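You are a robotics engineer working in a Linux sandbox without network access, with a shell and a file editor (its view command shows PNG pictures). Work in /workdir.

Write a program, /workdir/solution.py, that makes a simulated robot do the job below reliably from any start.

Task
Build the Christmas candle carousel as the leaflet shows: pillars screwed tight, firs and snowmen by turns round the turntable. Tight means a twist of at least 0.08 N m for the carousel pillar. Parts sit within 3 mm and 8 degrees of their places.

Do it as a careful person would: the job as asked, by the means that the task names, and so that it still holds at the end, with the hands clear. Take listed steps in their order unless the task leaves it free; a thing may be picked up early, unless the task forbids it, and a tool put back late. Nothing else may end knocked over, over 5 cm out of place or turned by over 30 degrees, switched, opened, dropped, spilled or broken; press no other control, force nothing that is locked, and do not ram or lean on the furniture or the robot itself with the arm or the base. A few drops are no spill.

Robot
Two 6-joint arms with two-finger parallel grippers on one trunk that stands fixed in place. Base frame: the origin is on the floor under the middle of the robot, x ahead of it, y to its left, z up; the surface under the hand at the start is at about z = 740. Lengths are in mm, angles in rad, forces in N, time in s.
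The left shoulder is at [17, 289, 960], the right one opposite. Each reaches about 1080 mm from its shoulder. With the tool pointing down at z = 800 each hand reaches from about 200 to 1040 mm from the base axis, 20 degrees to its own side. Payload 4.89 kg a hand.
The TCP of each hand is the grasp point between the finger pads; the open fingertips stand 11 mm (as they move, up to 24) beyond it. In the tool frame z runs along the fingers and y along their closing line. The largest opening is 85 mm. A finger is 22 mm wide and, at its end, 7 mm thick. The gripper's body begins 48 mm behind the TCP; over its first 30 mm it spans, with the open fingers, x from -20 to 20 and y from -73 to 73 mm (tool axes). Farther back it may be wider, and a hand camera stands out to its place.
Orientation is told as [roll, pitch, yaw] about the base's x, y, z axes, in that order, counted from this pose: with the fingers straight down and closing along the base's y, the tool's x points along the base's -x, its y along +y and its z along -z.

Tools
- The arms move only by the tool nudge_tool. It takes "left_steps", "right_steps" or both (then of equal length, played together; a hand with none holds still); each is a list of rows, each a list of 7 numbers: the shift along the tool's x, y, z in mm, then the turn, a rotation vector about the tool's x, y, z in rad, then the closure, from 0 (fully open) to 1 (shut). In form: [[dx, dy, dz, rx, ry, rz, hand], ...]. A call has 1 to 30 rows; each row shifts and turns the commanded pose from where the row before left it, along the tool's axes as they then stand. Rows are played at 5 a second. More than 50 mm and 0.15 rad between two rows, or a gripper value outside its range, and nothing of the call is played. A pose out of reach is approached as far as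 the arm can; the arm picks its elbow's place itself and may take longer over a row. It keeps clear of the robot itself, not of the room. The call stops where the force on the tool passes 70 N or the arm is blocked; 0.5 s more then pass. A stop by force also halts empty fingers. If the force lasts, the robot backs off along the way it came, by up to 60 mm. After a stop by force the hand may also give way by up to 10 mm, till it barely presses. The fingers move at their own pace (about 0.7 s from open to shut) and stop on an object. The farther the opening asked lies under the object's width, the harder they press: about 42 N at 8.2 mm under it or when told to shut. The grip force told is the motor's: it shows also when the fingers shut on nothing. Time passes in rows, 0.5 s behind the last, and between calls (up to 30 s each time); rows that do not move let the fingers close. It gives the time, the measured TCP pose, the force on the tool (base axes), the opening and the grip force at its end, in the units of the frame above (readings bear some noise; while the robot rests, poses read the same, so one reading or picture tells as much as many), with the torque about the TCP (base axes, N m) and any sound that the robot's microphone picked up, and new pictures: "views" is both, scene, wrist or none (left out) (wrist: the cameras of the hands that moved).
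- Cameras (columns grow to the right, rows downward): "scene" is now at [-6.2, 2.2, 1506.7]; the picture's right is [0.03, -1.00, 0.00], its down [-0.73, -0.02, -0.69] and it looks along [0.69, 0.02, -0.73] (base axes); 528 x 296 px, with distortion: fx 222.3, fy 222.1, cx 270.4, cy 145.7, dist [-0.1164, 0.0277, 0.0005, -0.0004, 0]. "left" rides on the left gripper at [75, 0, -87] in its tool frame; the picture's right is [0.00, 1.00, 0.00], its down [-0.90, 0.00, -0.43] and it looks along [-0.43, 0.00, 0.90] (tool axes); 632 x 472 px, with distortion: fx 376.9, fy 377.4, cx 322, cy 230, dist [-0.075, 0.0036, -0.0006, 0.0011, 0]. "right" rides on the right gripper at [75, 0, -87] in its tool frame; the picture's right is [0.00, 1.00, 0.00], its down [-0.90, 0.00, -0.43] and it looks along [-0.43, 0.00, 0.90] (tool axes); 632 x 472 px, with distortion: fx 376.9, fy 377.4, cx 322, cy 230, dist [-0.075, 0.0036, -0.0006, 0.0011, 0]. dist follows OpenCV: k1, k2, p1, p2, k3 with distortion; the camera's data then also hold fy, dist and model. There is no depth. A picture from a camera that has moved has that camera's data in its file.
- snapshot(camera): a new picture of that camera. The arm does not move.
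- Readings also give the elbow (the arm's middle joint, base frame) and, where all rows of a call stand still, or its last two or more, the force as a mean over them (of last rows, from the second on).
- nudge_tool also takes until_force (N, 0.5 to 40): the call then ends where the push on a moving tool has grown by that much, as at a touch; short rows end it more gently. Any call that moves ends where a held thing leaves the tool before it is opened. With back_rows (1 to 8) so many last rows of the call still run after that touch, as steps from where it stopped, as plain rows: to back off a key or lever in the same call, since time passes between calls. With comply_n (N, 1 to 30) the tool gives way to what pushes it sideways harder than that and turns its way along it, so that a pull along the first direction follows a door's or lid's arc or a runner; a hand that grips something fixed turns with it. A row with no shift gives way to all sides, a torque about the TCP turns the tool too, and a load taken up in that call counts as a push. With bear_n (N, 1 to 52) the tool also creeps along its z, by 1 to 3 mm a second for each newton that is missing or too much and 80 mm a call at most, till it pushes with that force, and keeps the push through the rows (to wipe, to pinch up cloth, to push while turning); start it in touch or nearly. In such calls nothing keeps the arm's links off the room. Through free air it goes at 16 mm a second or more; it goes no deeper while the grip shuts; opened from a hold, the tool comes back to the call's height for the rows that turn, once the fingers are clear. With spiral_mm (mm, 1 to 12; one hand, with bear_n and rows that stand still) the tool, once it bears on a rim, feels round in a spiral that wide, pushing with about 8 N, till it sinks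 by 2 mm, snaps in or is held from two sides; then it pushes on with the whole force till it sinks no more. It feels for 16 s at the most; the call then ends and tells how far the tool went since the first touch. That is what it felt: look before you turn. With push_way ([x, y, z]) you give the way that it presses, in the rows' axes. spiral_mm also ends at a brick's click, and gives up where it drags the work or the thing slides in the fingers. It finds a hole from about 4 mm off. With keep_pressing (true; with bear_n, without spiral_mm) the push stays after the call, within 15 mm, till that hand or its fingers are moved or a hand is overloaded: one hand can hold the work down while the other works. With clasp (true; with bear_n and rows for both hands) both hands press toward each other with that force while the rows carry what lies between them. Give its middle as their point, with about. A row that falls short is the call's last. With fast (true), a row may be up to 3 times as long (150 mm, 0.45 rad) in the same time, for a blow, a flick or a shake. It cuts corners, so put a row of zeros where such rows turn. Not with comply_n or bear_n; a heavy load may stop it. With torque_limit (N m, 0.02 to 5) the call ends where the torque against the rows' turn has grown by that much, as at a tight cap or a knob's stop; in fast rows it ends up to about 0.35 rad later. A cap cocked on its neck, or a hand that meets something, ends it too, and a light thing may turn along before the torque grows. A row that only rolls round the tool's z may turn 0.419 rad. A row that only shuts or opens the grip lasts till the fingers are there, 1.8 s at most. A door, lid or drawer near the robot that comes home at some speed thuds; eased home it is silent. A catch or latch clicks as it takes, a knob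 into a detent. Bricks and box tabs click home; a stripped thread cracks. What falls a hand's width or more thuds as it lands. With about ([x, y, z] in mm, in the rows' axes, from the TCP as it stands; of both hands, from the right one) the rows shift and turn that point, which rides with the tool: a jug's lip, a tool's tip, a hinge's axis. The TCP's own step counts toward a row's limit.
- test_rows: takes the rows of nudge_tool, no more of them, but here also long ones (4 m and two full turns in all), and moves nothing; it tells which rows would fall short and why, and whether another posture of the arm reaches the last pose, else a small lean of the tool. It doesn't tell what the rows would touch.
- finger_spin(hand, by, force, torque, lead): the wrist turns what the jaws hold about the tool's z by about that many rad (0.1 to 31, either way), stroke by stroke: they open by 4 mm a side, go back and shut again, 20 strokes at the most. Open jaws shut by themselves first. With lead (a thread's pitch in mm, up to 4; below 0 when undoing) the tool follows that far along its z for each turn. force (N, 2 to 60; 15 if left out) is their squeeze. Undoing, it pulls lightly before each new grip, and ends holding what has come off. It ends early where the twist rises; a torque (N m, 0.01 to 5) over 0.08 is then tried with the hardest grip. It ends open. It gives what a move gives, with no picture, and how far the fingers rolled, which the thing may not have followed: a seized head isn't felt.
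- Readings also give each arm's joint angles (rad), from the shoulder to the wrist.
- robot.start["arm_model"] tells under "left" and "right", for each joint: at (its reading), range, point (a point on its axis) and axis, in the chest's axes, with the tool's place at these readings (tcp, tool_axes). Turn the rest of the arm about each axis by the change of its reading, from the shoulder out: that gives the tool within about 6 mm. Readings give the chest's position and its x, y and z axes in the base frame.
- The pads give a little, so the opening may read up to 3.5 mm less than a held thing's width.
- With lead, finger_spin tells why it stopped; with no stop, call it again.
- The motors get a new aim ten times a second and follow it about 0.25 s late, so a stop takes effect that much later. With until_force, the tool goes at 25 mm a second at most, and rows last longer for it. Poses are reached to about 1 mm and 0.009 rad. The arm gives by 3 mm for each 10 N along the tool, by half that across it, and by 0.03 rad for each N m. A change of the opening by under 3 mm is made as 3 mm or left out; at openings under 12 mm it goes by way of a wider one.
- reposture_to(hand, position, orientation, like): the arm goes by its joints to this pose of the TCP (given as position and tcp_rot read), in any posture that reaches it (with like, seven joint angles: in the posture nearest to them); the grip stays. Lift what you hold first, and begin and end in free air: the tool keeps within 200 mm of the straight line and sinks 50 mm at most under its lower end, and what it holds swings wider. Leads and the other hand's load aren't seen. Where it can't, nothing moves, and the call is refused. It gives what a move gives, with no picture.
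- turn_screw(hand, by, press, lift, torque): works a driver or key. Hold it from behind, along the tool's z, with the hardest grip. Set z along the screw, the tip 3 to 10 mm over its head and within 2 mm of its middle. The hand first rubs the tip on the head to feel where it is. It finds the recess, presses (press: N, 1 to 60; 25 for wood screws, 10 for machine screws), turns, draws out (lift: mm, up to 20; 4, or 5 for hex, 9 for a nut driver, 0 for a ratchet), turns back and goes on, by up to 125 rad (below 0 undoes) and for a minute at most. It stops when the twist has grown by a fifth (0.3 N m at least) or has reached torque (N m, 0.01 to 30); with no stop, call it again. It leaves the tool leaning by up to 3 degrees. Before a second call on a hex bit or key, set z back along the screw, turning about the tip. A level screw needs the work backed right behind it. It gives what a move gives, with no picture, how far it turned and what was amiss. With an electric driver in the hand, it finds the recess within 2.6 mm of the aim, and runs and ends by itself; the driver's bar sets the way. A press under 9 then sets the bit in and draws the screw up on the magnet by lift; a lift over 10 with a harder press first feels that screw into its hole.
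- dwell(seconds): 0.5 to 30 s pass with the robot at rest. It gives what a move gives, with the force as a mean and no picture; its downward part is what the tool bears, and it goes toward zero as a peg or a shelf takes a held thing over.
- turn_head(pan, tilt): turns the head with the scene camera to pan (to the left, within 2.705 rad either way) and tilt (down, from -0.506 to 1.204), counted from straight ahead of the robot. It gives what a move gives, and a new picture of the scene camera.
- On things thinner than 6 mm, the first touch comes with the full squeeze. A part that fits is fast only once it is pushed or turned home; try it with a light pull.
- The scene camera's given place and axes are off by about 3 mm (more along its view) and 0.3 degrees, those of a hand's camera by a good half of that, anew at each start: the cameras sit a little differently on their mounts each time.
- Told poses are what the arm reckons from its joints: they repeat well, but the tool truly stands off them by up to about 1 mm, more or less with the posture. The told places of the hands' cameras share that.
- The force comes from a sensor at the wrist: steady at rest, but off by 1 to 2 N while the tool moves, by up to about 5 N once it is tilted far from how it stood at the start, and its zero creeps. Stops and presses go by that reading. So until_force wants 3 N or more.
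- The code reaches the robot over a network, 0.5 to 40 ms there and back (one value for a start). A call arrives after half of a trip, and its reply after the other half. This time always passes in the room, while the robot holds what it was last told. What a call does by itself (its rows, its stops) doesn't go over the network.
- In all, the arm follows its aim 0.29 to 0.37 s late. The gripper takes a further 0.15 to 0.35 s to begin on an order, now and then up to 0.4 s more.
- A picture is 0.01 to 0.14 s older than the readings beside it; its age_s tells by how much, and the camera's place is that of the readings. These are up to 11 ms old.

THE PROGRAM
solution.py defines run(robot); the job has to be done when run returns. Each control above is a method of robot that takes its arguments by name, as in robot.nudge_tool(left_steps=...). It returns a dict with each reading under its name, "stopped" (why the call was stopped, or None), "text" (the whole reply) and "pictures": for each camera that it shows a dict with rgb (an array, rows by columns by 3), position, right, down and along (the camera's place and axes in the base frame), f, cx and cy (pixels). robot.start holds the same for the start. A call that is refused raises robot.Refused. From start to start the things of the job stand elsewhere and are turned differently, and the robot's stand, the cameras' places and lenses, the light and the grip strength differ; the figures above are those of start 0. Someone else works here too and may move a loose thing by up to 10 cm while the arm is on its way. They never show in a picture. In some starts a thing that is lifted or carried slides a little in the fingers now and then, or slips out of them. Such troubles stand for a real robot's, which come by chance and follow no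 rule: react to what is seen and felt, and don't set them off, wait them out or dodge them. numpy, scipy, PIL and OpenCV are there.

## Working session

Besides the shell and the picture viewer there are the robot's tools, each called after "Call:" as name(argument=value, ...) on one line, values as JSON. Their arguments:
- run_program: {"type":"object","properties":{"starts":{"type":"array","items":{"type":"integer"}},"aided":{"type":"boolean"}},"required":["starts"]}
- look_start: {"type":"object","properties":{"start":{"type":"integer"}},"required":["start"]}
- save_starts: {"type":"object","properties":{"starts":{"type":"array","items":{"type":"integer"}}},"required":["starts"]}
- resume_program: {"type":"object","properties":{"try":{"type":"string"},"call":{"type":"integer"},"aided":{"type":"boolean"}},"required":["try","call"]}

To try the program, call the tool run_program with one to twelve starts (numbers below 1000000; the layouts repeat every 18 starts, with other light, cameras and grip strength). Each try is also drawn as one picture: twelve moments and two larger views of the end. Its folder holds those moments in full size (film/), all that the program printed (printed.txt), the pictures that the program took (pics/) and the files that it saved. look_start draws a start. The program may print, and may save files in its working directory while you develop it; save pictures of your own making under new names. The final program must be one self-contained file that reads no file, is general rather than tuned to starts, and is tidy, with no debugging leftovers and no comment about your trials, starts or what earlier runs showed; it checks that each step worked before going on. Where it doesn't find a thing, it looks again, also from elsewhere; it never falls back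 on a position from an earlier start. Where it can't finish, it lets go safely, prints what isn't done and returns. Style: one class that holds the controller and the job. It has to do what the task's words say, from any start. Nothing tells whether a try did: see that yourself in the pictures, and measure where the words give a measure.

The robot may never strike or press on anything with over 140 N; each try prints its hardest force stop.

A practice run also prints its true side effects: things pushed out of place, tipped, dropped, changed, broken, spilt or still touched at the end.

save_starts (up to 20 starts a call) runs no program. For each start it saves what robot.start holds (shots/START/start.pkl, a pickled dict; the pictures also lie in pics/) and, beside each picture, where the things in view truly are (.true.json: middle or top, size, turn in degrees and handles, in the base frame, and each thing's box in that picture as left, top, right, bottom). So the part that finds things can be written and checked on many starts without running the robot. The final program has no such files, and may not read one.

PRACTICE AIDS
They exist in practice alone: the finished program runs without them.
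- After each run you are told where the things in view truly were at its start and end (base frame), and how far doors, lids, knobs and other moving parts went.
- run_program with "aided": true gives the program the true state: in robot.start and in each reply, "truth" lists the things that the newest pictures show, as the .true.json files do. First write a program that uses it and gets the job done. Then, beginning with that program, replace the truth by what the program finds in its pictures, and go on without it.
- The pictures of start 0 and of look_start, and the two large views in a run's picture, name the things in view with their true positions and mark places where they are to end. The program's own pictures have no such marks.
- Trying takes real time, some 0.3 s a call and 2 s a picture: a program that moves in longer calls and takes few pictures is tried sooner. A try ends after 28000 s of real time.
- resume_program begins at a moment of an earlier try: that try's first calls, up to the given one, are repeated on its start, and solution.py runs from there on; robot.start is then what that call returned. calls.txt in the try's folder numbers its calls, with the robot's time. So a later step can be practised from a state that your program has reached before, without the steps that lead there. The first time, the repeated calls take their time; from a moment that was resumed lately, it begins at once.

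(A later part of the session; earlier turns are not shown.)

```bash
cd /workdir && wc dev/*.py
```

```text
   732   4821  36039 dev/a_head.py
   921   5520  49301 dev/b_class.py
    43    127   2407 dev/ba0.py
    29     75   1318 dev/base0.py
    24     92   1481 dev/btest.py
    39    129   2296 dev/c1.py
   157    591   9947 dev/c_dbg.py
    32    115   2570 dev/col.py
    14     53    594 dev/drag.py
    29     32   1434 dev/e1.py
    32     52   1540 dev/e2.py
    19     33    858 dev/e3.py
    24     59   1072 dev/e4.py
    30     67   1545 dev/e5.py
    36     80   2019 dev/e6.py
    32     62   1803 dev/e7.py
    25     85   1966 dev/e8.py
    64    273   2043 dev/geo.py
    11     51    572 dev/ins.py
    56    271   1997 dev/k0.py
    52    209   3401 dev/mc.py
     8     25    607 dev/mcv.py
    14     49    766 dev/mo.py
    11     29    476 dev/mont.py
    11     49    575 dev/moves.py
    64    229   3766 dev/off.py
   545   3548  26405 dev/old_a1.py
   542   3508  26176 dev/old_a2.py
   693   4514  34047 dev/old_a3.py
   663   3805  34278 dev/old_b1.py
   696   3994  36026 dev/old_b2.py
   905   5384  48108 dev/old_b3.py
    94    334   5740 dev/old_c2.py
     5     21    195 dev/pf.py
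    31    144   2632 dev/plantest.py
    43    207   2838 dev/prof.py
    17     61    907 dev/racktest.py
    26    133   1505 dev/rel.py
    13     27    928 dev/side.py
    13     56    550 dev/slides.py
    28    154   1842 dev/stest.py
    26    114   1587 dev/stocktest.py
    14     73    664 dev/tw.py
    58    359   2331 dev/v0.py
    37    219   1545 dev/v1.py
    62    422   2952 dev/v2.py
   153   1018   7535 dev/v3.py
    40     95   2286 dev/vis0.py
    65    217   3740 dev/x0.py
  7278  41585 377210 total
```

```bash
cd /workdir && cat dev/a_head.py | head -420
```

```text
"""Builds the Christmas candle carousel in the order of its leaflet.

Lengths are in mm and angles in rad, in the robot's base frame. A hand's pose is (x, y, z, yaw, tilt): its fingers
always close along a level line, and it leans by tilt so that it points along the heading yaw.
"""
from contextlib import suppress
from itertools import islice, product
from types import SimpleNamespace as Bag

import cv2
import numpy as np
from scipy import ndimage, optimize, spatial
from scipy.spatial.transform import Rotation

UP = np.array([0.0, 0.0, 1.0])
SIDE = {'left': 1, 'right': -1}
TABLE = 740.0
CELL = 2.5
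WIDEST = 85.3
CAMERA = np.array([75.0, 0.0, -87.0])
CLEAR_SIGHT = np.array([-0.284, 0.0, 0.959])
LONGEST_SPAN = 810.0
STUD, CUP, SOCKET = 66.0, 72.0, 32.0
RACK_FLOOR = 4.0
THREAD = 8 * np.pi
TIGHT = 0.1
LONGEST_SLIDE = 16.0
BASE_SHIFT = 30.0
MOST_STEPS, MOST_FAILURES = 80, 7
RAISING_TILTS = (0.8, -0.95, 0.95, 0.65, -1.15)
LAYING_TILTS = (1.57, -1.57, 1.25, -1.25, 1.9, -1.9, 0.9, -0.9, 2.25, -2.25)

# profile: (radius, height) from foot to top. looks: rings (colour, height, inner and outer radius) that mark the part.
# grip: the height at which it is held, which then lies reach beyond the TCP; width: the opening there.
# lying: the (height, width) of grips for when it has fallen over.
# entry: the height over the table at which its foot meets what takes it; seat: where the foot comes to rest.
PARTS = {
    'base': Bag(count=1, colour='brown', profile=[(91.5, 0), (92, 14), (88, 18)],
                looks=[('brown', 18, 50, 58), ('brown', 18, 84, 88), ('table', 0, 98, 106)],
                grip=26, reach=19, width=24.3, tilts=(0, 0.15)),
    'fan': Bag(count=1, colour='knob', profile=[(10.8, 20), (10.8, 37), (8, 40)],
               looks=[('red', 30, 0, 6), ('red', 38, 0, 5), ('wood', 10, 22, 28), ('table', 0, 84, 90)],
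               grip=30, reach=17, width=21.6, tilts=(0.2, 0, 0.35, 0.5), lying=(), entry=211, seat=191),
    'turntable': Bag(count=1, colour='wood',
                     profile=[(46.6, 0), (46.8, 6), (8.2, 6), (8.2, 97), (5, 100), (2.3, 100), (2.3, 189.7)],
                     looks=[('wood', 6, 38, 43), ('wood', 6, 14, 24), ('wood', 50, 0, 4), ('wood', 90, 0, 4),
                            ('table', 0, 50, 56)],
                     grip=172, reach=5, width=4.7, tilts=(0, 0.15, 0.3, 0.45, 0.6),
                     lying=((80, 16.4), (55, 16.4)), entry=30, seat=21),
    'bridge': Bag(count=1, colour='brown', looks=[('brown', 11, 0, 9)],
                  grip=7, reach=18, width=24.1, tilts=(0, 0.15, 0.3, 0.45, -0.2, -0.4), lying=(), entry=211, seat=143.5),
    'pillar': Bag(count=2, colour='wood',
                  profile=[(12.4, 0), (12.5, 16), (9.5, 22), (9.5, 114), (12, 119), (11.9, 126), (4, 126), (4, 148), (3, 149)],
                  looks=[('wood', 10, 0, 9), ('wood', 50, 0, 6), ('wood', 85, 0, 6), ('wood', 120, 0, 7), ('table', 0, 17, 23)],
                  grip=122.5, reach=5, width=23.8, tilts=(0, 0.15, 0.3, 0.45, 0.6),
                  lying=((72, 19), (96, 19), (48, 19), (122, 23.8), (10, 24.8)), entry=30, seat=22),
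    'candle': Bag(count=4, colour='red', profile=[(7.9, 0), (8, 53), (3, 61.5)],
                  looks=[('red', 20, 0, 5), ('red', 32, 0, 5), ('red', 50, 0, 5)],
                  grip=42, reach=12, width=15.6, tilts=(0.1, 0, 0.2, 0.3, 0.4, 0.5, 0.6, -0.2),
                  lying=((36, 15.6), (46, 15.6), (22, 15.6)), entry=31, seat=18),
    'fir': Bag(count=2, colour='green',
               profile=[(9.7, 0), (9.7, 16), (11.8, 17), (7.3, 29), (9.4, 30), (5, 42), (6.5, 43), (2.8, 56)],
               looks=[('green', 8, 0, 6), ('green', 20, 0, 7), ('green', 45, 0, 3), ('table', 0, 15, 20)],
               grip=23, reach=18, width=23.8, tilts=(0.4, 0.5, 0.3, 0.6, 0.2), lying=((19, 23),), entry=33, seat=26),
    'snowman': Bag(count=2, colour='plain',
                   profile=[(9.9, 0), (10, 10), (9.3, 11), (11, 17), (11, 25), (7.2, 30), (7.2, 33), (8.2, 37), (8.2, 41),
                            (6.5, 44), (8.6, 44), (8.6, 46), (5.5, 46), (5.5, 54)],
                   looks=[('plain', 8, 0, 7), ('plain', 22, 0, 8), ('plain', 44, 0, 4), ('table', 0, 14, 22)],
                   grip=23, reach=18, width=21.6, tilts=(0.4, 0.5, 0.3, 0.6, 0.2), lying=((21, 21.6),), entry=33, seat=26),
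    'finial': Bag(count=2, colour='red', profile=[(9.9, 0), (9.9, 15), (9, 19.5), (7.2, 23), (3.2, 27.5), (0.5, 28.7)],
                  looks=[('red', 6, 0, 7), ('red', 20, 0, 5), ('table', 0, 14, 19)],
                  grip=14, reach=18, width=19.4, tilts=(0.2, 0, 0.35, 0.5, 0.6), lying=((12, 19.4),), entry=167, seat=155),
}


class Setback(Exception):
    """A step did not work out."""


# ---- Geometry

def unit(v):
    return v / (np.linalg.norm(v, axis=-1, keepdims=True) + 1e-12)


def dot(a, b):
    return (a * b).sum(-1)


def length(v):
    return np.sqrt(dot(v, v))


def turn(vector):
    return Rotation.from_rotvec(vector).as_matrix()


def turn_of(matrix):
    return Rotation.from_matrix(matrix).as_rotvec()


def heading(angle):
    return np.stack([np.cos(angle), np.sin(angle), np.zeros_like(angle, dtype=float)], -1)


def yaw_of(part):
    return bearing(part.axes[:, 0])


def lean_of(part):
    return np.arccos(np.clip(part.axes[2, 2], -1, 1))


def stands(part):
    return lean_of(part) < 0.1


def long_axis(part):
    return part.axes[:, 0 if part.kind == 'bridge' else 2]


def bearing(vector):
    return np.arctan2(vector[1], vector[0])


def wrap(angle, period=2 * np.pi):
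    return (angle + period / 2) % period - period / 2


def circle(radius, count):
    return radius * heading(np.arange(count) * 2 * np.pi / count)


def placed(part, points):
    return part.foot + points @ part.axes.T


def shifted(part, change, pivot):
    """A copy of the part, shifted by change[:3] and turned by change[3:] about the pivot."""
    spin = turn(change[3:])
    return Bag(kind=part.kind, foot=pivot + spin @ (part.foot - pivot) + change[:3], axes=spin @ part.axes)


def surface_rings(kind):
    """The part's surface as a stack of rings of points, in its own frame."""
    if kind == 'bridge':
        half = np.vstack([np.linspace([-82, -12, 0], [82, -12, 0], 111), np.linspace([82, -12, 0], [82, 12, 0], 17)])
        return np.array([np.vstack([half, -half]) + h * UP for h in np.linspace(0, 12, 9)])
    profile = np.array(PARTS[kind].profile, float)
    steps = [np.linspace(a, b, int(abs(b[1] - a[1]) / 1.2) + 1, endpoint=False) for a, b in zip(profile, profile[1:])]
    count = 48 if profile[:, 0].max() < 20 else 160
    return np.array([circle(r, count) + h * UP for r, h in np.vstack([*steps, profile[-1:]])])


def filling_balls(kind):
    """Balls (x, y, z, radius) that fill the part, in its own frame."""
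    if kind == 'bridge':
        return np.array([[x, y, 6, 7.5] for x in np.linspace(-76, 76, 20) for y in (-6, 6)])
    discs = {'base': [(83, 9, 9), (60, 9, 9), (35, 9, 9), (10, 9, 9)], 'turntable': [(41, 6, 6), (22, 6, 6)],
             'fan': [(68, 11, 10), (48, 11, 10), (28, 11, 10)]}.get(kind, [])
    balls = [[*(p + h * UP), size] for radius, h, size in discs for p in circle(radius, int(radius * 0.5))]
    if kind == 'base':
        return np.array(balls + [[*(p + 20 * UP), 12] for p in circle(CUP, 8)[1::2]])
    radius, height = np.array([(r, h) for r, h in PARTS[kind].profile if r < 20]).T
    for h in np.arange(height[0] + 7, height[-1] - 1, 4.0):
        balls.append([0, 0, h, min(np.interp(h + np.array([-2, 0, 2]), height, radius).max(), height[-1] + 2 - h)])
    return np.array(balls)


RINGS = {kind: surface_rings(kind) for kind in PARTS}
BALLS = {kind: filling_balls(kind) for kind in PARTS}
HOLES = np.array([circle(radius, 24) + [x, 0, 12] for x, radius in ((-STUD, 4.7), (0, 3.5), (STUD, 4.7))])
MIDDLE = {kind: RINGS[kind][..., 2].mean() * UP for kind in PARTS}


def balls_of(part):
    return np.c_[placed(part, BALLS[part.kind][:, :3]), BALLS[part.kind][:, 3]]


def all_balls(parts):
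    return np.vstack([np.zeros((0, 4)), *map(balls_of, parts)])


def gap_to(part, balls):
    """How far the part is from the balls, seen from above."""
    own = balls_of(part)
    return (spatial.distance.cdist(own[:, :2], balls[:, :2]) - own[:, 3:] - balls[:, 3]).min()


def middle_of(part):
    return placed(part, MIDDLE[part.kind])


def top_of(part):
    return placed(part, RINGS[part.kind])[..., 2].max()


def resting(kind, axes, spot):
    """Such a part with its middle over the spot and its lowest point at the spot's height."""
    lowest = min((RINGS[kind] @ axes[2]).min(), 0)
    return Bag(kind=kind, foot=spot - axes @ MIDDLE[kind] * [1, 1, 0] - lowest * UP, axes=axes, place=None)


# ---- The robot's shape and reach

def hand_axes(yaw, tilt):
    ahead, c, s = heading(yaw), np.cos(tilt)[..., None], np.sin(tilt)[..., None]
    return np.stack([-c * ahead - s * UP, heading(yaw + np.pi / 2), s * ahead - c * UP], -1)


def hand_poses(point, in_tool, yaws, tilts):
    """The poses that put a point of the tool frame at a point of the room."""
    yaws, tilts = np.broadcast_arrays(np.atleast_1d(yaws).astype(float), tilts)
    return np.c_[point - hand_axes(yaws, tilts) @ in_tool, yaws, tilts]


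def grips_for(part, purpose='mount'):
    """The ways to hold the part so as to mount, stand or lay it. A grip's tilt is the hand's when the part is upright."""
    spec, lean = PARTS[part.kind], lean_of(part)

    def grip(height, width, tilt, in_tool, rank, offset=0, across=0):
        return Bag(height=height, width=width, tilt=tilt, in_tool=np.array(in_tool, float), rank=rank, offset=offset, across=across)

    if lean < 0.8:
        flat = part.kind == 'bridge'
        offsets = (0,) if not flat else (30, -30) if purpose == 'mount' else (0, 40, -40, 72, -72)
        return [grip(spec.grip, spec.width, tilt, (spec.reach + flat * 11 * np.tan(abs(tilt))) * UP, rank, offset)
                for rank, tilt in enumerate(spec.tilts) for offset in offsets]
    grips = [grip(height, width, tilt, [9 * np.sin(tilt - np.sign(tilt) * lean), 0, 21], rank + number)
             for rank, tilt in enumerate(LAYING_TILTS if purpose == 'lay' else RAISING_TILTS)
             for number, (height, width) in enumerate(spec.lying)]
    size = RINGS[part.kind][..., 2].max()
    if purpose == 'lay' and size < 65 and abs(lean - np.pi / 2) < 0.25:
        depth = finger_tip(size) - 4 - size / 2 * abs(np.cos(lean))
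        grips += [grip(size / 2, size, tilt, [9 * np.sin(tilt) + aside, 0, depth], 8 + rank + abs(aside), across=across)
                  for rank, tilt in enumerate((0, -0.3, 0.3, -0.6, 0.6)) for aside in (0, 5, -5) for across in (1, -1)]
    return grips


def grip_yaws(part, grip):
    """The headings from which a hand can take the part by this grip; a grip across takes a lying part by its ends."""
    axis = long_axis(part)
    if grip.across:
        return np.array([bearing(axis) + grip.across * np.pi / 2])
    yaws = bearing(axis) + np.arange(0, 2 * np.pi, np.pi / 24)
    return yaws[abs(heading(yaws + np.pi / 2) @ axis) < 0.1]


def grip_poses(part, grip, yaws):
    """The poses in which a hand has the part by this grip."""
    ahead = heading(np.atleast_1d(yaws))
    point = placed(part, grip.height * UP) - grip.offset * np.sign(ahead @ part.axes[:, :1]) * part.axes[:, 0]
    lean = 0 if grip.across else np.arctan2(ahead @ part.axes[:, 2], part.axes[2, 2])
    return hand_poses(point, grip.in_tool, yaws, grip.tilt - lean)


def finger_tip(opening):
    return np.sqrt(57.2 ** 2 - (opening / 2 - 5.2) ** 2) - 33.2


def hand_boxes(opening):
    """Boxes (low and high corner, tool frame) round one finger's four links and round the gripper's body."""
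    y, tip = opening / 2, finger_tip(opening)
    wide = 64 + 0.26 * y
    return np.array([[[-11, y, tip - 6], [11, y + 8, tip]],
                     [[-11.5, y, tip - 34], [11.5, y + 13.5, tip - 6]],
                     [[-14, y, tip - 56], [14, y + 31, tip - 32]],
                     [[-18, y * 0.6, -52], [18, y * 0.65 + 48, max(tip - 54, -50)]],
                     [[-20, -wide, -100], [20, wide, -49]],
                     [[-53, -17, -120], [-20, 17, -83]],
                     [[64, -16, -118], [99, 16, -83]],
                     [[20, -16, -128], [70, 16, -98]]])


def corners(boxes):
    return boxes[:, np.indices((2, 2, 2)).reshape(3, -1).T, np.arange(3)]


def arm_shape(hand, poses):
    """Where the arm's joints are at these poses, and whether it reaches them."""
    axes = hand_axes(poses[:, 3], poses[:, 4])
    along = axes[:, :, 2]
    shoulder = np.array([60.0, 420.0 * SIDE[hand], 960.0])
    wrist = poses[:, :3] - 242 * along
    x, y, _ = (wrist - shoulder).T
    azimuth = np.arctan2(y, x) + SIDE[hand] * np.arcsin(134 / np.maximum(np.hypot(x, y), 135))
    ahead, across = heading(azimuth), heading(azimuth + np.pi / 2)
    link = unit(np.cross(along, across))
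    knuckle = wrist - 100 * link
    out, rise = dot(knuckle - shoulder, ahead), knuckle[:, 2] - shoulder[2]
    span = np.hypot(out, rise)
    lift = np.arctan2(rise, out) + np.arccos(np.clip((span ** 2 + 425 ** 2 - 392 ** 2) / (2 * 425 * span), -1, 1))
    elbow = shoulder + 425 * (np.cos(lift)[:, None] * ahead + np.sin(lift)[:, None] * UP)
    forearm = shoulder + out[:, None] * ahead + rise[:, None] * UP
    roll = np.arctan2(dot(axes[:, :, 1], link), -dot(axes[:, :, 0], link))
    tubes = [(wrist + 127 * along, wrist - 28 * along, 41), (wrist, knuckle - 28 * link, 46),
             (knuckle, forearm + 28 * unit(forearm - knuckle), 50), (forearm, elbow, 52)]
    return Bag(axes=axes, azimuth=azimuth, span=span, out=out, rise=rise, tubes=tubes,
               reaches=(span < LONGEST_SPAN) & (span > 250) & (abs(roll) < 2.95) & (abs(dot(along, across)) < 0.85))


def unwound(hand, poses):
    """The same poses, with their yaw counted the way the wrist can get there."""
    poses = np.array(poses, float, ndmin=2)
    azimuth = arm_shape(hand, poses).azimuth
    poses[:, 3] = azimuth + wrap(poses[:, 3] - azimuth)
    return poses


def within_reach(hand, poses):
    """The poses, drawn toward the shoulder where they lie too far out."""
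    poses = np.array(poses, float, ndmin=2)
    for _ in range(2):
        arm = arm_shape(hand, poses)
        excess = arm.out - np.sqrt(np.maximum((LONGEST_SPAN - 1) ** 2 - arm.rise ** 2, 0))
        poses[:, :3] -= np.maximum(excess, 0)[:, None] * heading(arm.azimuth)
    return poses


def raised(poses, height):
    return poses + np.multiply.outer(height, [0, 0, 1, 0, 0])


def clearance(hand, poses, opening, balls, load=None):
    """How far the arm, the hand and its load (balls in the tool frame) stay from the table and the balls; -99 out of reach."""
    arm, boxes = arm_shape(hand, poses), hand_boxes(opening)
    gaps = poses[:, 2] + (arm.axes[:, 2] @ corners(boxes).reshape(-1, 3).T).min(1) - TABLE
    lowest = np.min([np.minimum(start[:, 2], end[:, 2]) - radius for start, end, radius in arm.tubes], axis=0)
    gaps = np.where(arm.reaches & (lowest > TABLE + 12), np.where(gaps < 1, gaps, 4 * gaps), -99)
    for first in range(0, len(poses), 64):
        index = first + np.flatnonzero(arm.reaches[first:first + 64])
        if not len(index):
            continue
        for start, end, radius in arm.tubes:
            start, end = start[index, None], end[index, None]
            ends = np.vstack([start, end])[:, 0]
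            near = balls[np.all((balls[:, :3] > ends.min(0) - 110) & (balls[:, :3] < ends.max(0) + 110), axis=1)]
            share = np.clip(dot(near[:, :3] - start, end - start) / dot(end - start, end - start), 0, 1)
            apart = length(near[:, :3] - start - share[..., None] * (end - start)) - near[:, 3] - radius
            gaps[index] = np.minimum(gaps[index], apart.min(1, initial=60))
        tcp = poses[index, :3]
        near = balls[np.all((balls[:, :2] > tcp[:, :2].min(0) - 190) & (balls[:, :2] < tcp[:, :2].max(0) + 190), axis=1)]
        local = (near[:, :3] - tcp[:, None]) @ arm.axes[index]
        if load is not None and len(near):
            nearest, which = spatial.cKDTree(load[:, :3]).query(local, distance_upper_bound=70)
            apart = nearest - np.r_[load[:, 3], 0][which] - near[:, 3]
            gaps[index] = np.minimum(gaps[index], apart.min(1))
        local[..., 1] = abs(local[..., 1])
        for low, high in boxes:
            apart = length(local - np.clip(local, low, high)) - near[:, 3]
            gaps[index] = np.minimum(gaps[index], apart.min(1, initial=60))
    return gaps


def leg(hand, start, end, step, swing):
    """Poses from just after start to end, at most step and swing apart."""
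    change = end - start
    count = int(max(1, np.ceil(length(change[:3]) / step), np.ceil(length(change[3:]) / swing)))
    return within_reach(hand, np.linspace(start, end, count + 1)[1:])


# ---- Pictures

def project(view, points):
    q = (points - view.p) @ view.R
    depth = np.maximum(q[..., 2], 1e-3)
    x, y = np.clip(q[..., 0] / depth, -1.6, 1.6), np.clip(q[..., 1] / depth, -1.2, 1.2)
    k1, k2, p1, p2, k3 = view.dist
    r = x * x + y * y
    m = 1 + r * (k1 + r * (k2 + r * k3))
    return np.stack([x * m + 2 * p1 * x * y + p2 * (r + 2 * x * x),
                     y * m + p1 * (r + 2 * y * y) + 2 * p2 * x * y], -1) * view.f + view.c


def sample(image, uv):
    """The image's values at these pixels; zero outside it."""
    flat = uv.reshape(-1, 2).astype(np.float32)
    count = len(flat)
    flat = np.vstack([flat, np.zeros((256 - count % 256, 2), np.float32)]).reshape(-1, 256, 2)
    values = cv2.remap(image, flat, None, cv2.INTER_LINEAR).reshape(-1, *image.shape[2:])
    return values[:count].reshape(*uv.shape[:-1], *image.shape[2:])


def chroma(rgb):
    logs = np.log(cv2.GaussianBlur(rgb, (0, 0), 0.7) + 8)
    return logs[..., 0] - logs[..., 1], logs[..., 2] - logs[..., 1]


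def colour_masks(rgb):
    u, v = chroma(rgb)
    light = rgb.mean(-1)
    warm = (u - v > 0.2) & (u > -0.1)
    red = (u > 0.62) & (v > -0.33)
    plain = (abs(u) < 0.28) & (v > -0.12) & ~warm & (v - u < np.select([light < 42, light < 82], [1, 0.42], 0.26))
    masks = {'table': (v - u > 0.27) & (v > 0.11) & (light > 22) & ~plain,
             'red': red,
             'knob': red | ((u > 0.1) & (v > -0.03)),
             'green': (u < -0.3) & (v < 0.04),
             'plain': plain,
             'brown': warm & ~red & (u + v > -0.06),
             'wood': warm & (u + v < -0.1),
             'brass': warm & (u + v < -0.6)}
    return {name: mask.astype(np.float32) for name, mask in masks.items()}


def make_view(picture, error, gains, border=0):
    """A picture with its camera and its colours sorted; they are balanced on the blue table top, away from the border."""
    rgb = picture['rgb'].astype(np.float32)
    u, v = chroma(rgb)
    blue = (v - u > 0.27) & (v > 0.08) & (rgb[..., 2] > 50)
    blue[:, :border] = blue[:, blue.shape[1] - border:] = False
    if blue.sum() > 3000:
        gains = np.array([85, 110, 145], np.float32) / np.median(rgb[blue], axis=0)
    left, _, right = np.linalg.svd(np.array([picture['right'], picture['down'], picture['along']], float).T)
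    view = Bag(told_p=np.array(picture['position'], float), told_R=left @ right, dist=np.array(picture['dist'], float),
               f=np.array([picture['f'], picture['fy']]), c=np.array([picture['cx'], picture['cy']]), gains=gains,
               rgb=rgb * gains, masks=colour_masks(rgb * gains), open=np.ones(rgb.shape[:2], np.float32),
               parts=[])
    return remount(view, error)
```

```bash
cd /workdir && sed -n 421,740p dev/a_head.py
```

```text
def remount(view, error):
    view.p = view.told_p + view.told_R @ error[:3]
    view.R = view.told_R @ turn(error[3:])
    return view


def cover(view, shapes):
    """Mask of the pixels behind convex shapes, each given by its points."""
    mask = np.zeros(view.rgb.shape[:2], np.uint8)
    for points in shapes:
        cv2.fillConvexPoly(mask, cv2.convexHull(np.round(project(view, points) * 16).astype(np.int32)), 1, shift=4)
    return mask


def hide_fingers(view, position, axes, opening):
    finger = corners(hand_boxes(opening)[:4])
    hidden = cover(view, position + np.vstack([finger, finger * [1, -1, 1]]) @ axes.T)
    view.open = 1 - cv2.dilate(hidden, np.ones((11, 11), np.uint8)).astype(np.float32)
    for mask in view.masks.values():
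        mask *= view.open


def in_sight(view, part, points):
    """Whether the camera sees these points of the part, past the fingers and the other parts that it knows of."""
    balls = all_balls(other for other in view.parts if other.kind != part.kind or length(other.foot - part.foot) > 25)
    rays, centres = points - view.p, balls[:, :3] - view.p
    along = unit(rays) @ centres.T
    hidden = (dot(centres, centres) - along ** 2 < balls[:, 3] ** 2) & (along < length(rays)[..., None])
    return ~hidden.any(-1) & (sample(view.open, project(view, points)) > 0.5)


# ---- Finding parts on a map of the table

def table_grid(low, high):
    x, y = np.meshgrid(np.arange(low[0], high[0], CELL), np.arange(low[1], high[1], CELL), indexing='ij')
    return np.stack([x, y, np.full_like(x, TABLE)], -1)


def ring(inner, outer):
    steps = np.arange(-int(outer / CELL), int(outer / CELL) + 1) * CELL
    radius = np.hypot(steps[:, None], steps)
    return ((radius >= inner) & (radius <= outer)).astype(np.uint8)


def smear(image, kernel):
    return cv2.filter2D(image, -1, (kernel / kernel.sum()).astype(np.float32), borderType=cv2.BORDER_CONSTANT)


def bare_table(views, grid):
    return np.max([sample(cv2.erode(view.masks['table'], np.ones((2, 2))), project(view, grid)) for view in views], axis=0)


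def agreement(views, points, colour):
    """How well the views agree that these points have this colour, from -1 (table shows there) to 1."""
    votes, seen = 0, 0.2
    for view in views:
        uv = project(view, points)
        votes = votes + sample(view.masks[colour] - view.masks['table'], uv)
        seen = seen + sample(view.open, uv)
    return (votes / seen).astype(np.float32)


def likeness(kind, views, grid, bare):
    """For each cell, how much it looks like the foot of such a part, and at which yaw."""
    if kind == 'bridge':
        brown, steps = agreement(views, grid + 11 * UP, 'brown'), np.arange(-38, 39) * CELL
        yaws, scores = np.arange(0, np.pi, np.pi / 48), []
        for yaw in yaws:
            along = abs(steps[:, None] * np.cos(yaw) + steps * np.sin(yaw))
            across = abs(steps * np.cos(yaw) - steps[:, None] * np.sin(yaw))
            inside = smear(brown, (along < 80) & (across < 10))
            outside = smear(bare, (along < 92) & (across < 22) & ((along > 86) | (across > 16)))
            scores.append(0.7 * np.minimum(inside, outside + 0.15) + 0.15 * (inside + outside))
        return np.max(scores, axis=0), yaws[np.argmax(scores, axis=0)]
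    scores = [smear(1.8 * bare - 0.65 if colour == 'table' else agreement(views, grid + height * UP, colour), ring(inner, outer))
              for colour, height, inner, outer in PARTS[kind].looks]
    return cv2.GaussianBlur(0.7 * np.min(scores, axis=0) + 0.3 * np.mean(scores, axis=0), (0, 0), 0.7), np.zeros(bare.shape)


def footprint(grid, part, margin):
    balls = balls_of(part)
    apart, which = spatial.cKDTree(balls[:, :2]).query(grid[..., :2], distance_upper_bound=margin + 14)
    return apart - np.r_[balls[:, 3], 0][which] < margin


def stacked_balls(grid, cells, heights, radius):
    """Balls that stand for something unknown over these cells."""
    inner = cv2.erode(cells.astype(np.uint8), ring(0, 7.5))
    rims = [rim[::radius // 2 + 1, 0] for rim in cv2.findContours(inner, cv2.RETR_EXTERNAL, cv2.CHAIN_APPROX_NONE)[0]]
    return np.array([[*grid[i, j, :2], TABLE + h, radius] for rim in rims for j, i in rim for h in heights]).reshape(-1, 4)


# ---- Fitting parts to their edges

def outline(view, part):
    """The part's own points that lie on its outline in this view, and the outline's normals there."""
    stack = placed(part, RINGS[part.kind])
    mask = cover(view, [stack[i:i + 2, ::2].reshape(-1, 3) for i in range(len(stack) - 1)])
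    contours = cv2.findContours(mask, cv2.RETR_EXTERNAL, cv2.CHAIN_APPROX_NONE)[0]
    if not contours:
        return np.zeros((0, 3)), np.zeros((0, 2))
    marks = np.vstack(contours)[::2, 0]
    slope = np.gradient(cv2.GaussianBlur(mask.astype(np.float32), (0, 0), 1.8))
    normals = -unit(np.stack([slope[1], slope[0]], -1)[marks[:, 1], marks[:, 0]])
    uv = project(view, stack.reshape(-1, 3))
    gaps, near = spatial.cKDTree(uv).query(marks, 24)
    outward = np.where(gaps < 3, dot(uv[near] - marks[:, None], normals[:, None]) - 0.1 * gaps, -9)
    points = RINGS[part.kind].reshape(-1, 3)[near[np.arange(len(marks)), outward.argmax(1)]]
    points, normals = points[outward.max(1) > -1.5], normals[outward.max(1) > -1.5]
    if part.kind == 'bridge':
        rims = project(view, placed(part, HOLES))
        points, normals = np.vstack([points, *HOLES]), np.vstack([normals, *unit(rims.mean(1, keepdims=True) - rims)])
    spots = placed(part, points)
    keep = (sample(view.open, project(view, spots) + 3 * normals) > 0.5) & in_sight(view, part, spots)
    return points[keep], normals[keep]


def best_peaks(steps, strength, weight):
    """For each line, the place and the weighted strength of its best peak."""
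    middle = strength[:, 1:-1]
    worth = (strength * weight)[:, 1:-1] * (middle >= strength[:, :-2]) * (middle > strength[:, 2:])
    k, i = worth.argmax(1) + 1, np.arange(len(strength))
    a, b, c = strength[i, k - 1], strength[i, k], strength[i, k + 1]
    return steps[k] + 0.25 * np.clip(0.5 * (a - c) / (a - 2 * b + c - 1e-9), -1, 1), worth.max(1, initial=0)


def colour_edges(view, uv, normals, colour, reach):
    """Where, along each normal, the colour ends; and whether it does."""
    steps = np.arange(-reach - 3, reach + 3.01, 0.25)
    lines = uv[:, None] + steps[:, None] * normals[:, None]
    strength = length(ndimage.gaussian_filter1d(sample(view.rgb, lines), 2.5, axis=1, order=1))
    inside, shown = sample(view.masks[colour], lines), sample(view.open, lines)
    weight = inside[:, :-24] * (1 - (0.7 if colour == 'brown' else 1) * inside[:, 24:]) * shown[:, 24:]
    offset, worth = best_peaks(steps[12:-12], strength[:, 12:-12], weight)
    return uv + offset[:, None] * normals, worth > 1


def robust_solve(misfit, amounts, reach):
    """Least squares that heeds outliers little; the amounts count in standard deviations."""
    def cost(x):
        r = misfit(x) / (0.25 * reach)
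        return np.r_[0.5 * np.sign(r) * np.sqrt(np.log1p(r * r)), x]
    return optimize.least_squares(cost, amounts, method='lm').x


def fit_outline(views, part, freedom, reaches=(10, 5, 2.5), pivot=None, riders=()):
    """The part as it fits its own and its riders' outlines. Each row of freedom is a move (shift, turn) that it may have made."""
    pivot, freedom = part.foot if pivot is None else pivot, np.array(freedom, float)
    amounts = np.zeros(len(freedom))

    def misfit(x):
        change = x @ freedom
        spin = turn(change[3:])
        return np.concatenate([dot(project(v, pivot + change[:3] + p @ spin.T) - e, n) for v, p, n, e in marks])

    for reach in reaches:
        marks, shown = [], 0
        for view, member in product(views, (part, *riders)):
            guess = shifted(member, amounts @ freedom, pivot)
            points, normals = outline(view, guess)
            edges, found = colour_edges(view, project(view, placed(guess, points)), normals, PARTS[member.kind].colour, reach)
            marks.append((view, placed(member, points[found]) - pivot, normals[found], edges[found]))
            shown += len(points)
        amounts = robust_solve(misfit, amounts, reach)
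    result = shifted(part, amounts @ freedom, pivot)
    result.shown, result.support = shown, (abs(misfit(amounts)) < 1.3).sum() / (shown + 10)
    return result


def fit_near_or_far(views, part, freedom, **options):
    """The better of two fits: one for a part that is about where it should be, one for a part that is not."""
    fits = [fit_outline(views, part, freedom, reaches, **options) for reaches in ((8, 5, 2.5), (18, 10, 5, 2.5))]
    return max(fits, key=lambda fit: fit.support)


def cup_rims(state):
    return state[:3] + 31 * UP + CUP * heading(state[3] + np.pi / 4 + np.arange(4) * np.pi / 2)[:, None] + circle(12.15, 40)


def rim_edges(view, base, rims, reach):
    """Where the brass of the cups' rims ends, near where they should be."""
    uv = project(view, rims)
    along = np.roll(uv, -1, 1) - np.roll(uv, 1, 1)
    normals = unit(np.stack([along[..., 1], -along[..., 0]], -1))
    normals = (normals * np.sign(dot(normals, uv - uv.mean(1, keepdims=True)))[..., None]).reshape(-1, 2)
    steps = np.arange(-reach, reach + 0.01, 0.25)
    lines = uv.reshape(-1, 1, 2) + steps[:, None] * normals[:, None]
    fall = -ndimage.gaussian_filter1d(sample(view.rgb[..., 1] - view.rgb[..., 2], lines), 3, axis=1, order=1)
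    brass = sample(cv2.dilate(view.masks['brass'], np.ones((3, 3))), lines - 2 * normals[:, None])
    offset, worth = best_peaks(steps, fall, brass * sample(view.open, lines + 2 * normals[:, None]))
    shown = in_sight(view, base, rims.reshape(-1, 3))
    return uv.reshape(-1, 2) + offset[:, None] * normals, normals, shown & (worth > 2), shown.sum()


def fit_cups(views, base, error, spread, reaches=(10, 5, 3, 2)):
    """The base as it fits its cups' rims. spread: how far its x, y, z, yaw and, if given, the camera's mount may be off."""
    start, amounts = np.r_[base.foot[:2], TABLE, yaw_of(base), error], np.zeros(len(spread))

    def state(x):
        return start + np.r_[x * spread, np.zeros(10 - len(x))]

    def misfit(x):
        rims = cup_rims(state(x)).reshape(-1, 3)
        return np.concatenate([dot(project(remount(v, state(x)[4:]), rims) - e, n)[ok] for v, (e, n, ok, _) in zip(views, marks)])

    for reach in reaches:
        marks = [rim_edges(remount(view, state(amounts)[4:]), base, cup_rims(state(amounts)), reach) for view in views]
        amounts = robust_solve(misfit, amounts, reach)
    found, shown = state(amounts), sum(mark[3] for mark in marks)
    return Bag(kind='base', foot=found[:3], axes=turn(found[3] * UP), error=found[4:], shown=shown,
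               support=(abs(misfit(amounts)) < 0.8).sum() / max(shown, 30))


def fit_sockets(view, turntable, shift, swing):
    """The turntable as it fits the bright rims of its sockets, within shift and swing of where it should be."""
    light = np.log(view.rgb.mean(-1) + 10)
    bands = np.array([circle(radius, 32) for radius in (10.3, 12.2, 14.1)])

    def ridge(moves):
        yaws = yaw_of(turntable) + moves[:, 2:] + np.arange(4) * np.pi / 2
        centres = turntable.foot + 12 * UP + (moves * [1, 1, 0])[:, None] + SOCKET * heading(yaws)
        uv = project(view, centres[:, :, None, None] + bands)
        inner, rim, outer = np.moveaxis(sample(light, uv), 2, 0)
        wood = sample(view.masks['wood'], uv[:, :, 1])
        return ((np.clip(rim - inner, -0.15, 0.15) + np.clip(rim - outer, -0.15, 0.15)) * wood).mean((1, 2))

    steps = np.arange(-shift, shift + 0.1)
    moves = np.array(list(product(steps, steps, np.arange(-swing, swing + 0.01, 0.025))))
    best = moves[ridge(moves).argmax()]
    for size in (0.4, 0.15, 0.05):
        moves = best + np.array(list(product(range(-2, 3), repeat=3))) * [size, size, size / SOCKET]
        best = moves[ridge(moves).argmax()]
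    result = shifted(turntable, np.r_[best[:2], 0, 0, 0, best[2]], turntable.foot)
    result.support = ridge(best[None])[0]
    return result


# ---- Finding parts that have fallen

def unexplained(view, kind, known, table):
    """For each pixel, how much it speaks for a part of this kind other than the known parts, and whether it counts."""
    colour = PARTS[kind].looks[0][0]
    balls = all_balls(part for part in known if any(look[0] == colour for look in PARTS[part.kind].looks))
    sizes = view.f[0] * (balls[:, 3] + 3) / np.maximum((balls[:, :3] - view.p) @ view.R[:, 2], 40)
    taken = np.zeros(view.open.shape, np.float32)
    for (u, v), size in zip(project(view, balls[:, :3]), sizes):
        cv2.circle(taken, (int(u), int(v)), int(size), 1, -1)
    blobs = ndimage.label(view.masks[colour] > taken)[0]
    largest = 5 * np.sort(np.ptp(RINGS[kind], axis=(0, 1)))[1:].prod() * (view.f[0] / (view.p[2] - TABLE)) ** 2
    taken[(np.bincount(blobs.ravel())[blobs] > largest) | (cover(view, [table[::7]]) == 0)] = 1
    votes = view.masks[colour] * (1.3 - taken) - 0.3 * view.open - 0.7 * view.masks['table']
    return cv2.GaussianBlur(np.dstack([votes, view.open]), (0, 0), 1)


def evidence(views, kind, known, table):
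    """A function that tells how well the views agree that an unknown part of this kind fills given points."""
    images = [unexplained(view, kind, known, table) for view in views]

    def rate(points):
        total = sum(sample(image, project(view, points)) for view, image in zip(views, images))
        return total[..., 0] / (total[..., 1] + 0.6)
    return rate


def spread_out(points, apart, count):
    """The first of the points, leaving out those near an earlier one."""
    for _ in range(count):
        if len(points):
            yield points[0]
            points = points[length(points - points[0]) > apart]


def guess_pose(views, kind, known, table, spot):
    """The pose round the spot that best accounts for the part's colour there, found by breeding random poses."""
    views = sorted(views, key=lambda view: length(view.p - spot) + 1000 * (1 - sample(view.open, project(view, spot[None]))[0]))
    rate, chance, count = evidence(views[:5], kind, known, table), np.random.default_rng(0), 2000
    surface = RINGS[kind].reshape(-1, 3) - MIDDLE[kind]
    points = surface[chance.choice(len(surface), 60)]
    leans = np.where(chance.random(count) < 0.7, np.pi / 2 * bool(PARTS[kind].lying), chance.normal(0.8, 0.8, count))
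    spins = Rotation.from_euler('ZY', np.c_[chance.uniform(-np.pi, np.pi, count), leans])
    centres = spot - spins.apply(surface[chance.choice(len(surface), count)] * ([1, 0, 0] if kind == 'bridge' else UP))
    for size in (5, 4, 3, 2, 1.5, 1):
        centres = centres + chance.normal(0, size, (count, 3))
        spins = Rotation.from_rotvec(chance.normal(0, size / length(points).max(), (count, 3))) * spins
        cloud = centres[:, None] + points @ spins.as_matrix().transpose(0, 2, 1)
        ratings = rate(cloud).mean(1) - 0.03 * np.maximum(TABLE - cloud[..., 2].min(1), 0)
        best = np.argsort(-ratings)[np.arange(count) % 50]
        centres, spins = centres[best], spins[best]
    return Bag(kind=kind, foot=centres[0] - spins[0].apply(MIDDLE[kind]), axes=spins[0].as_matrix(), rating=ratings.max())


def fit_freely(views, guess):
    """The part as it fits the views best: upright, lying level or leaning as guessed, either way round."""
    middle, kind, reaches = middle_of(guess), guess.kind, (12, 8, 5, 2.5)
    swing, shifts = 6 / length(RINGS[kind] - MIDDLE[kind]).max(), 5 * np.eye(6)[:3]
    yaw, swivel = turn(bearing(long_axis(guess)) * UP), np.r_[0, 0, 0, swing * UP]
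    trials = [(yaw, [swivel * (kind == 'bridge')], 0.04)]
    for flip in (0, np.pi) if PARTS[kind].lying else ():
        trials.append((yaw @ turn([0, np.pi / 2 + flip, 0]), [swivel], 0.02))
    for flip in (0, np.pi) if kind != 'fan' else ():
        axes = guess.axes @ turn([flip, 0, 0])
        trials.append((axes, np.c_[0 * axes, swing * axes.T][:3 if kind == 'bridge' else 2], 0))
    best = None
    for axes, turns, favour in trials:
        seen = fit_outline(views, Bag(kind=kind, foot=middle - axes @ MIDDLE[kind], axes=axes), [*shifts, *turns], reaches, middle)
        seen.support, seen.place = seen.support + favour, None
        if best is None or seen.support > best.support and (kind != 'bridge' or seen.axes[2, 2] > 0):
            best = seen
    if lean_of(best) < 0.001 and abs(best.foot[2] - TABLE) < 2.5:
        best.foot[2] = TABLE
    return best
```

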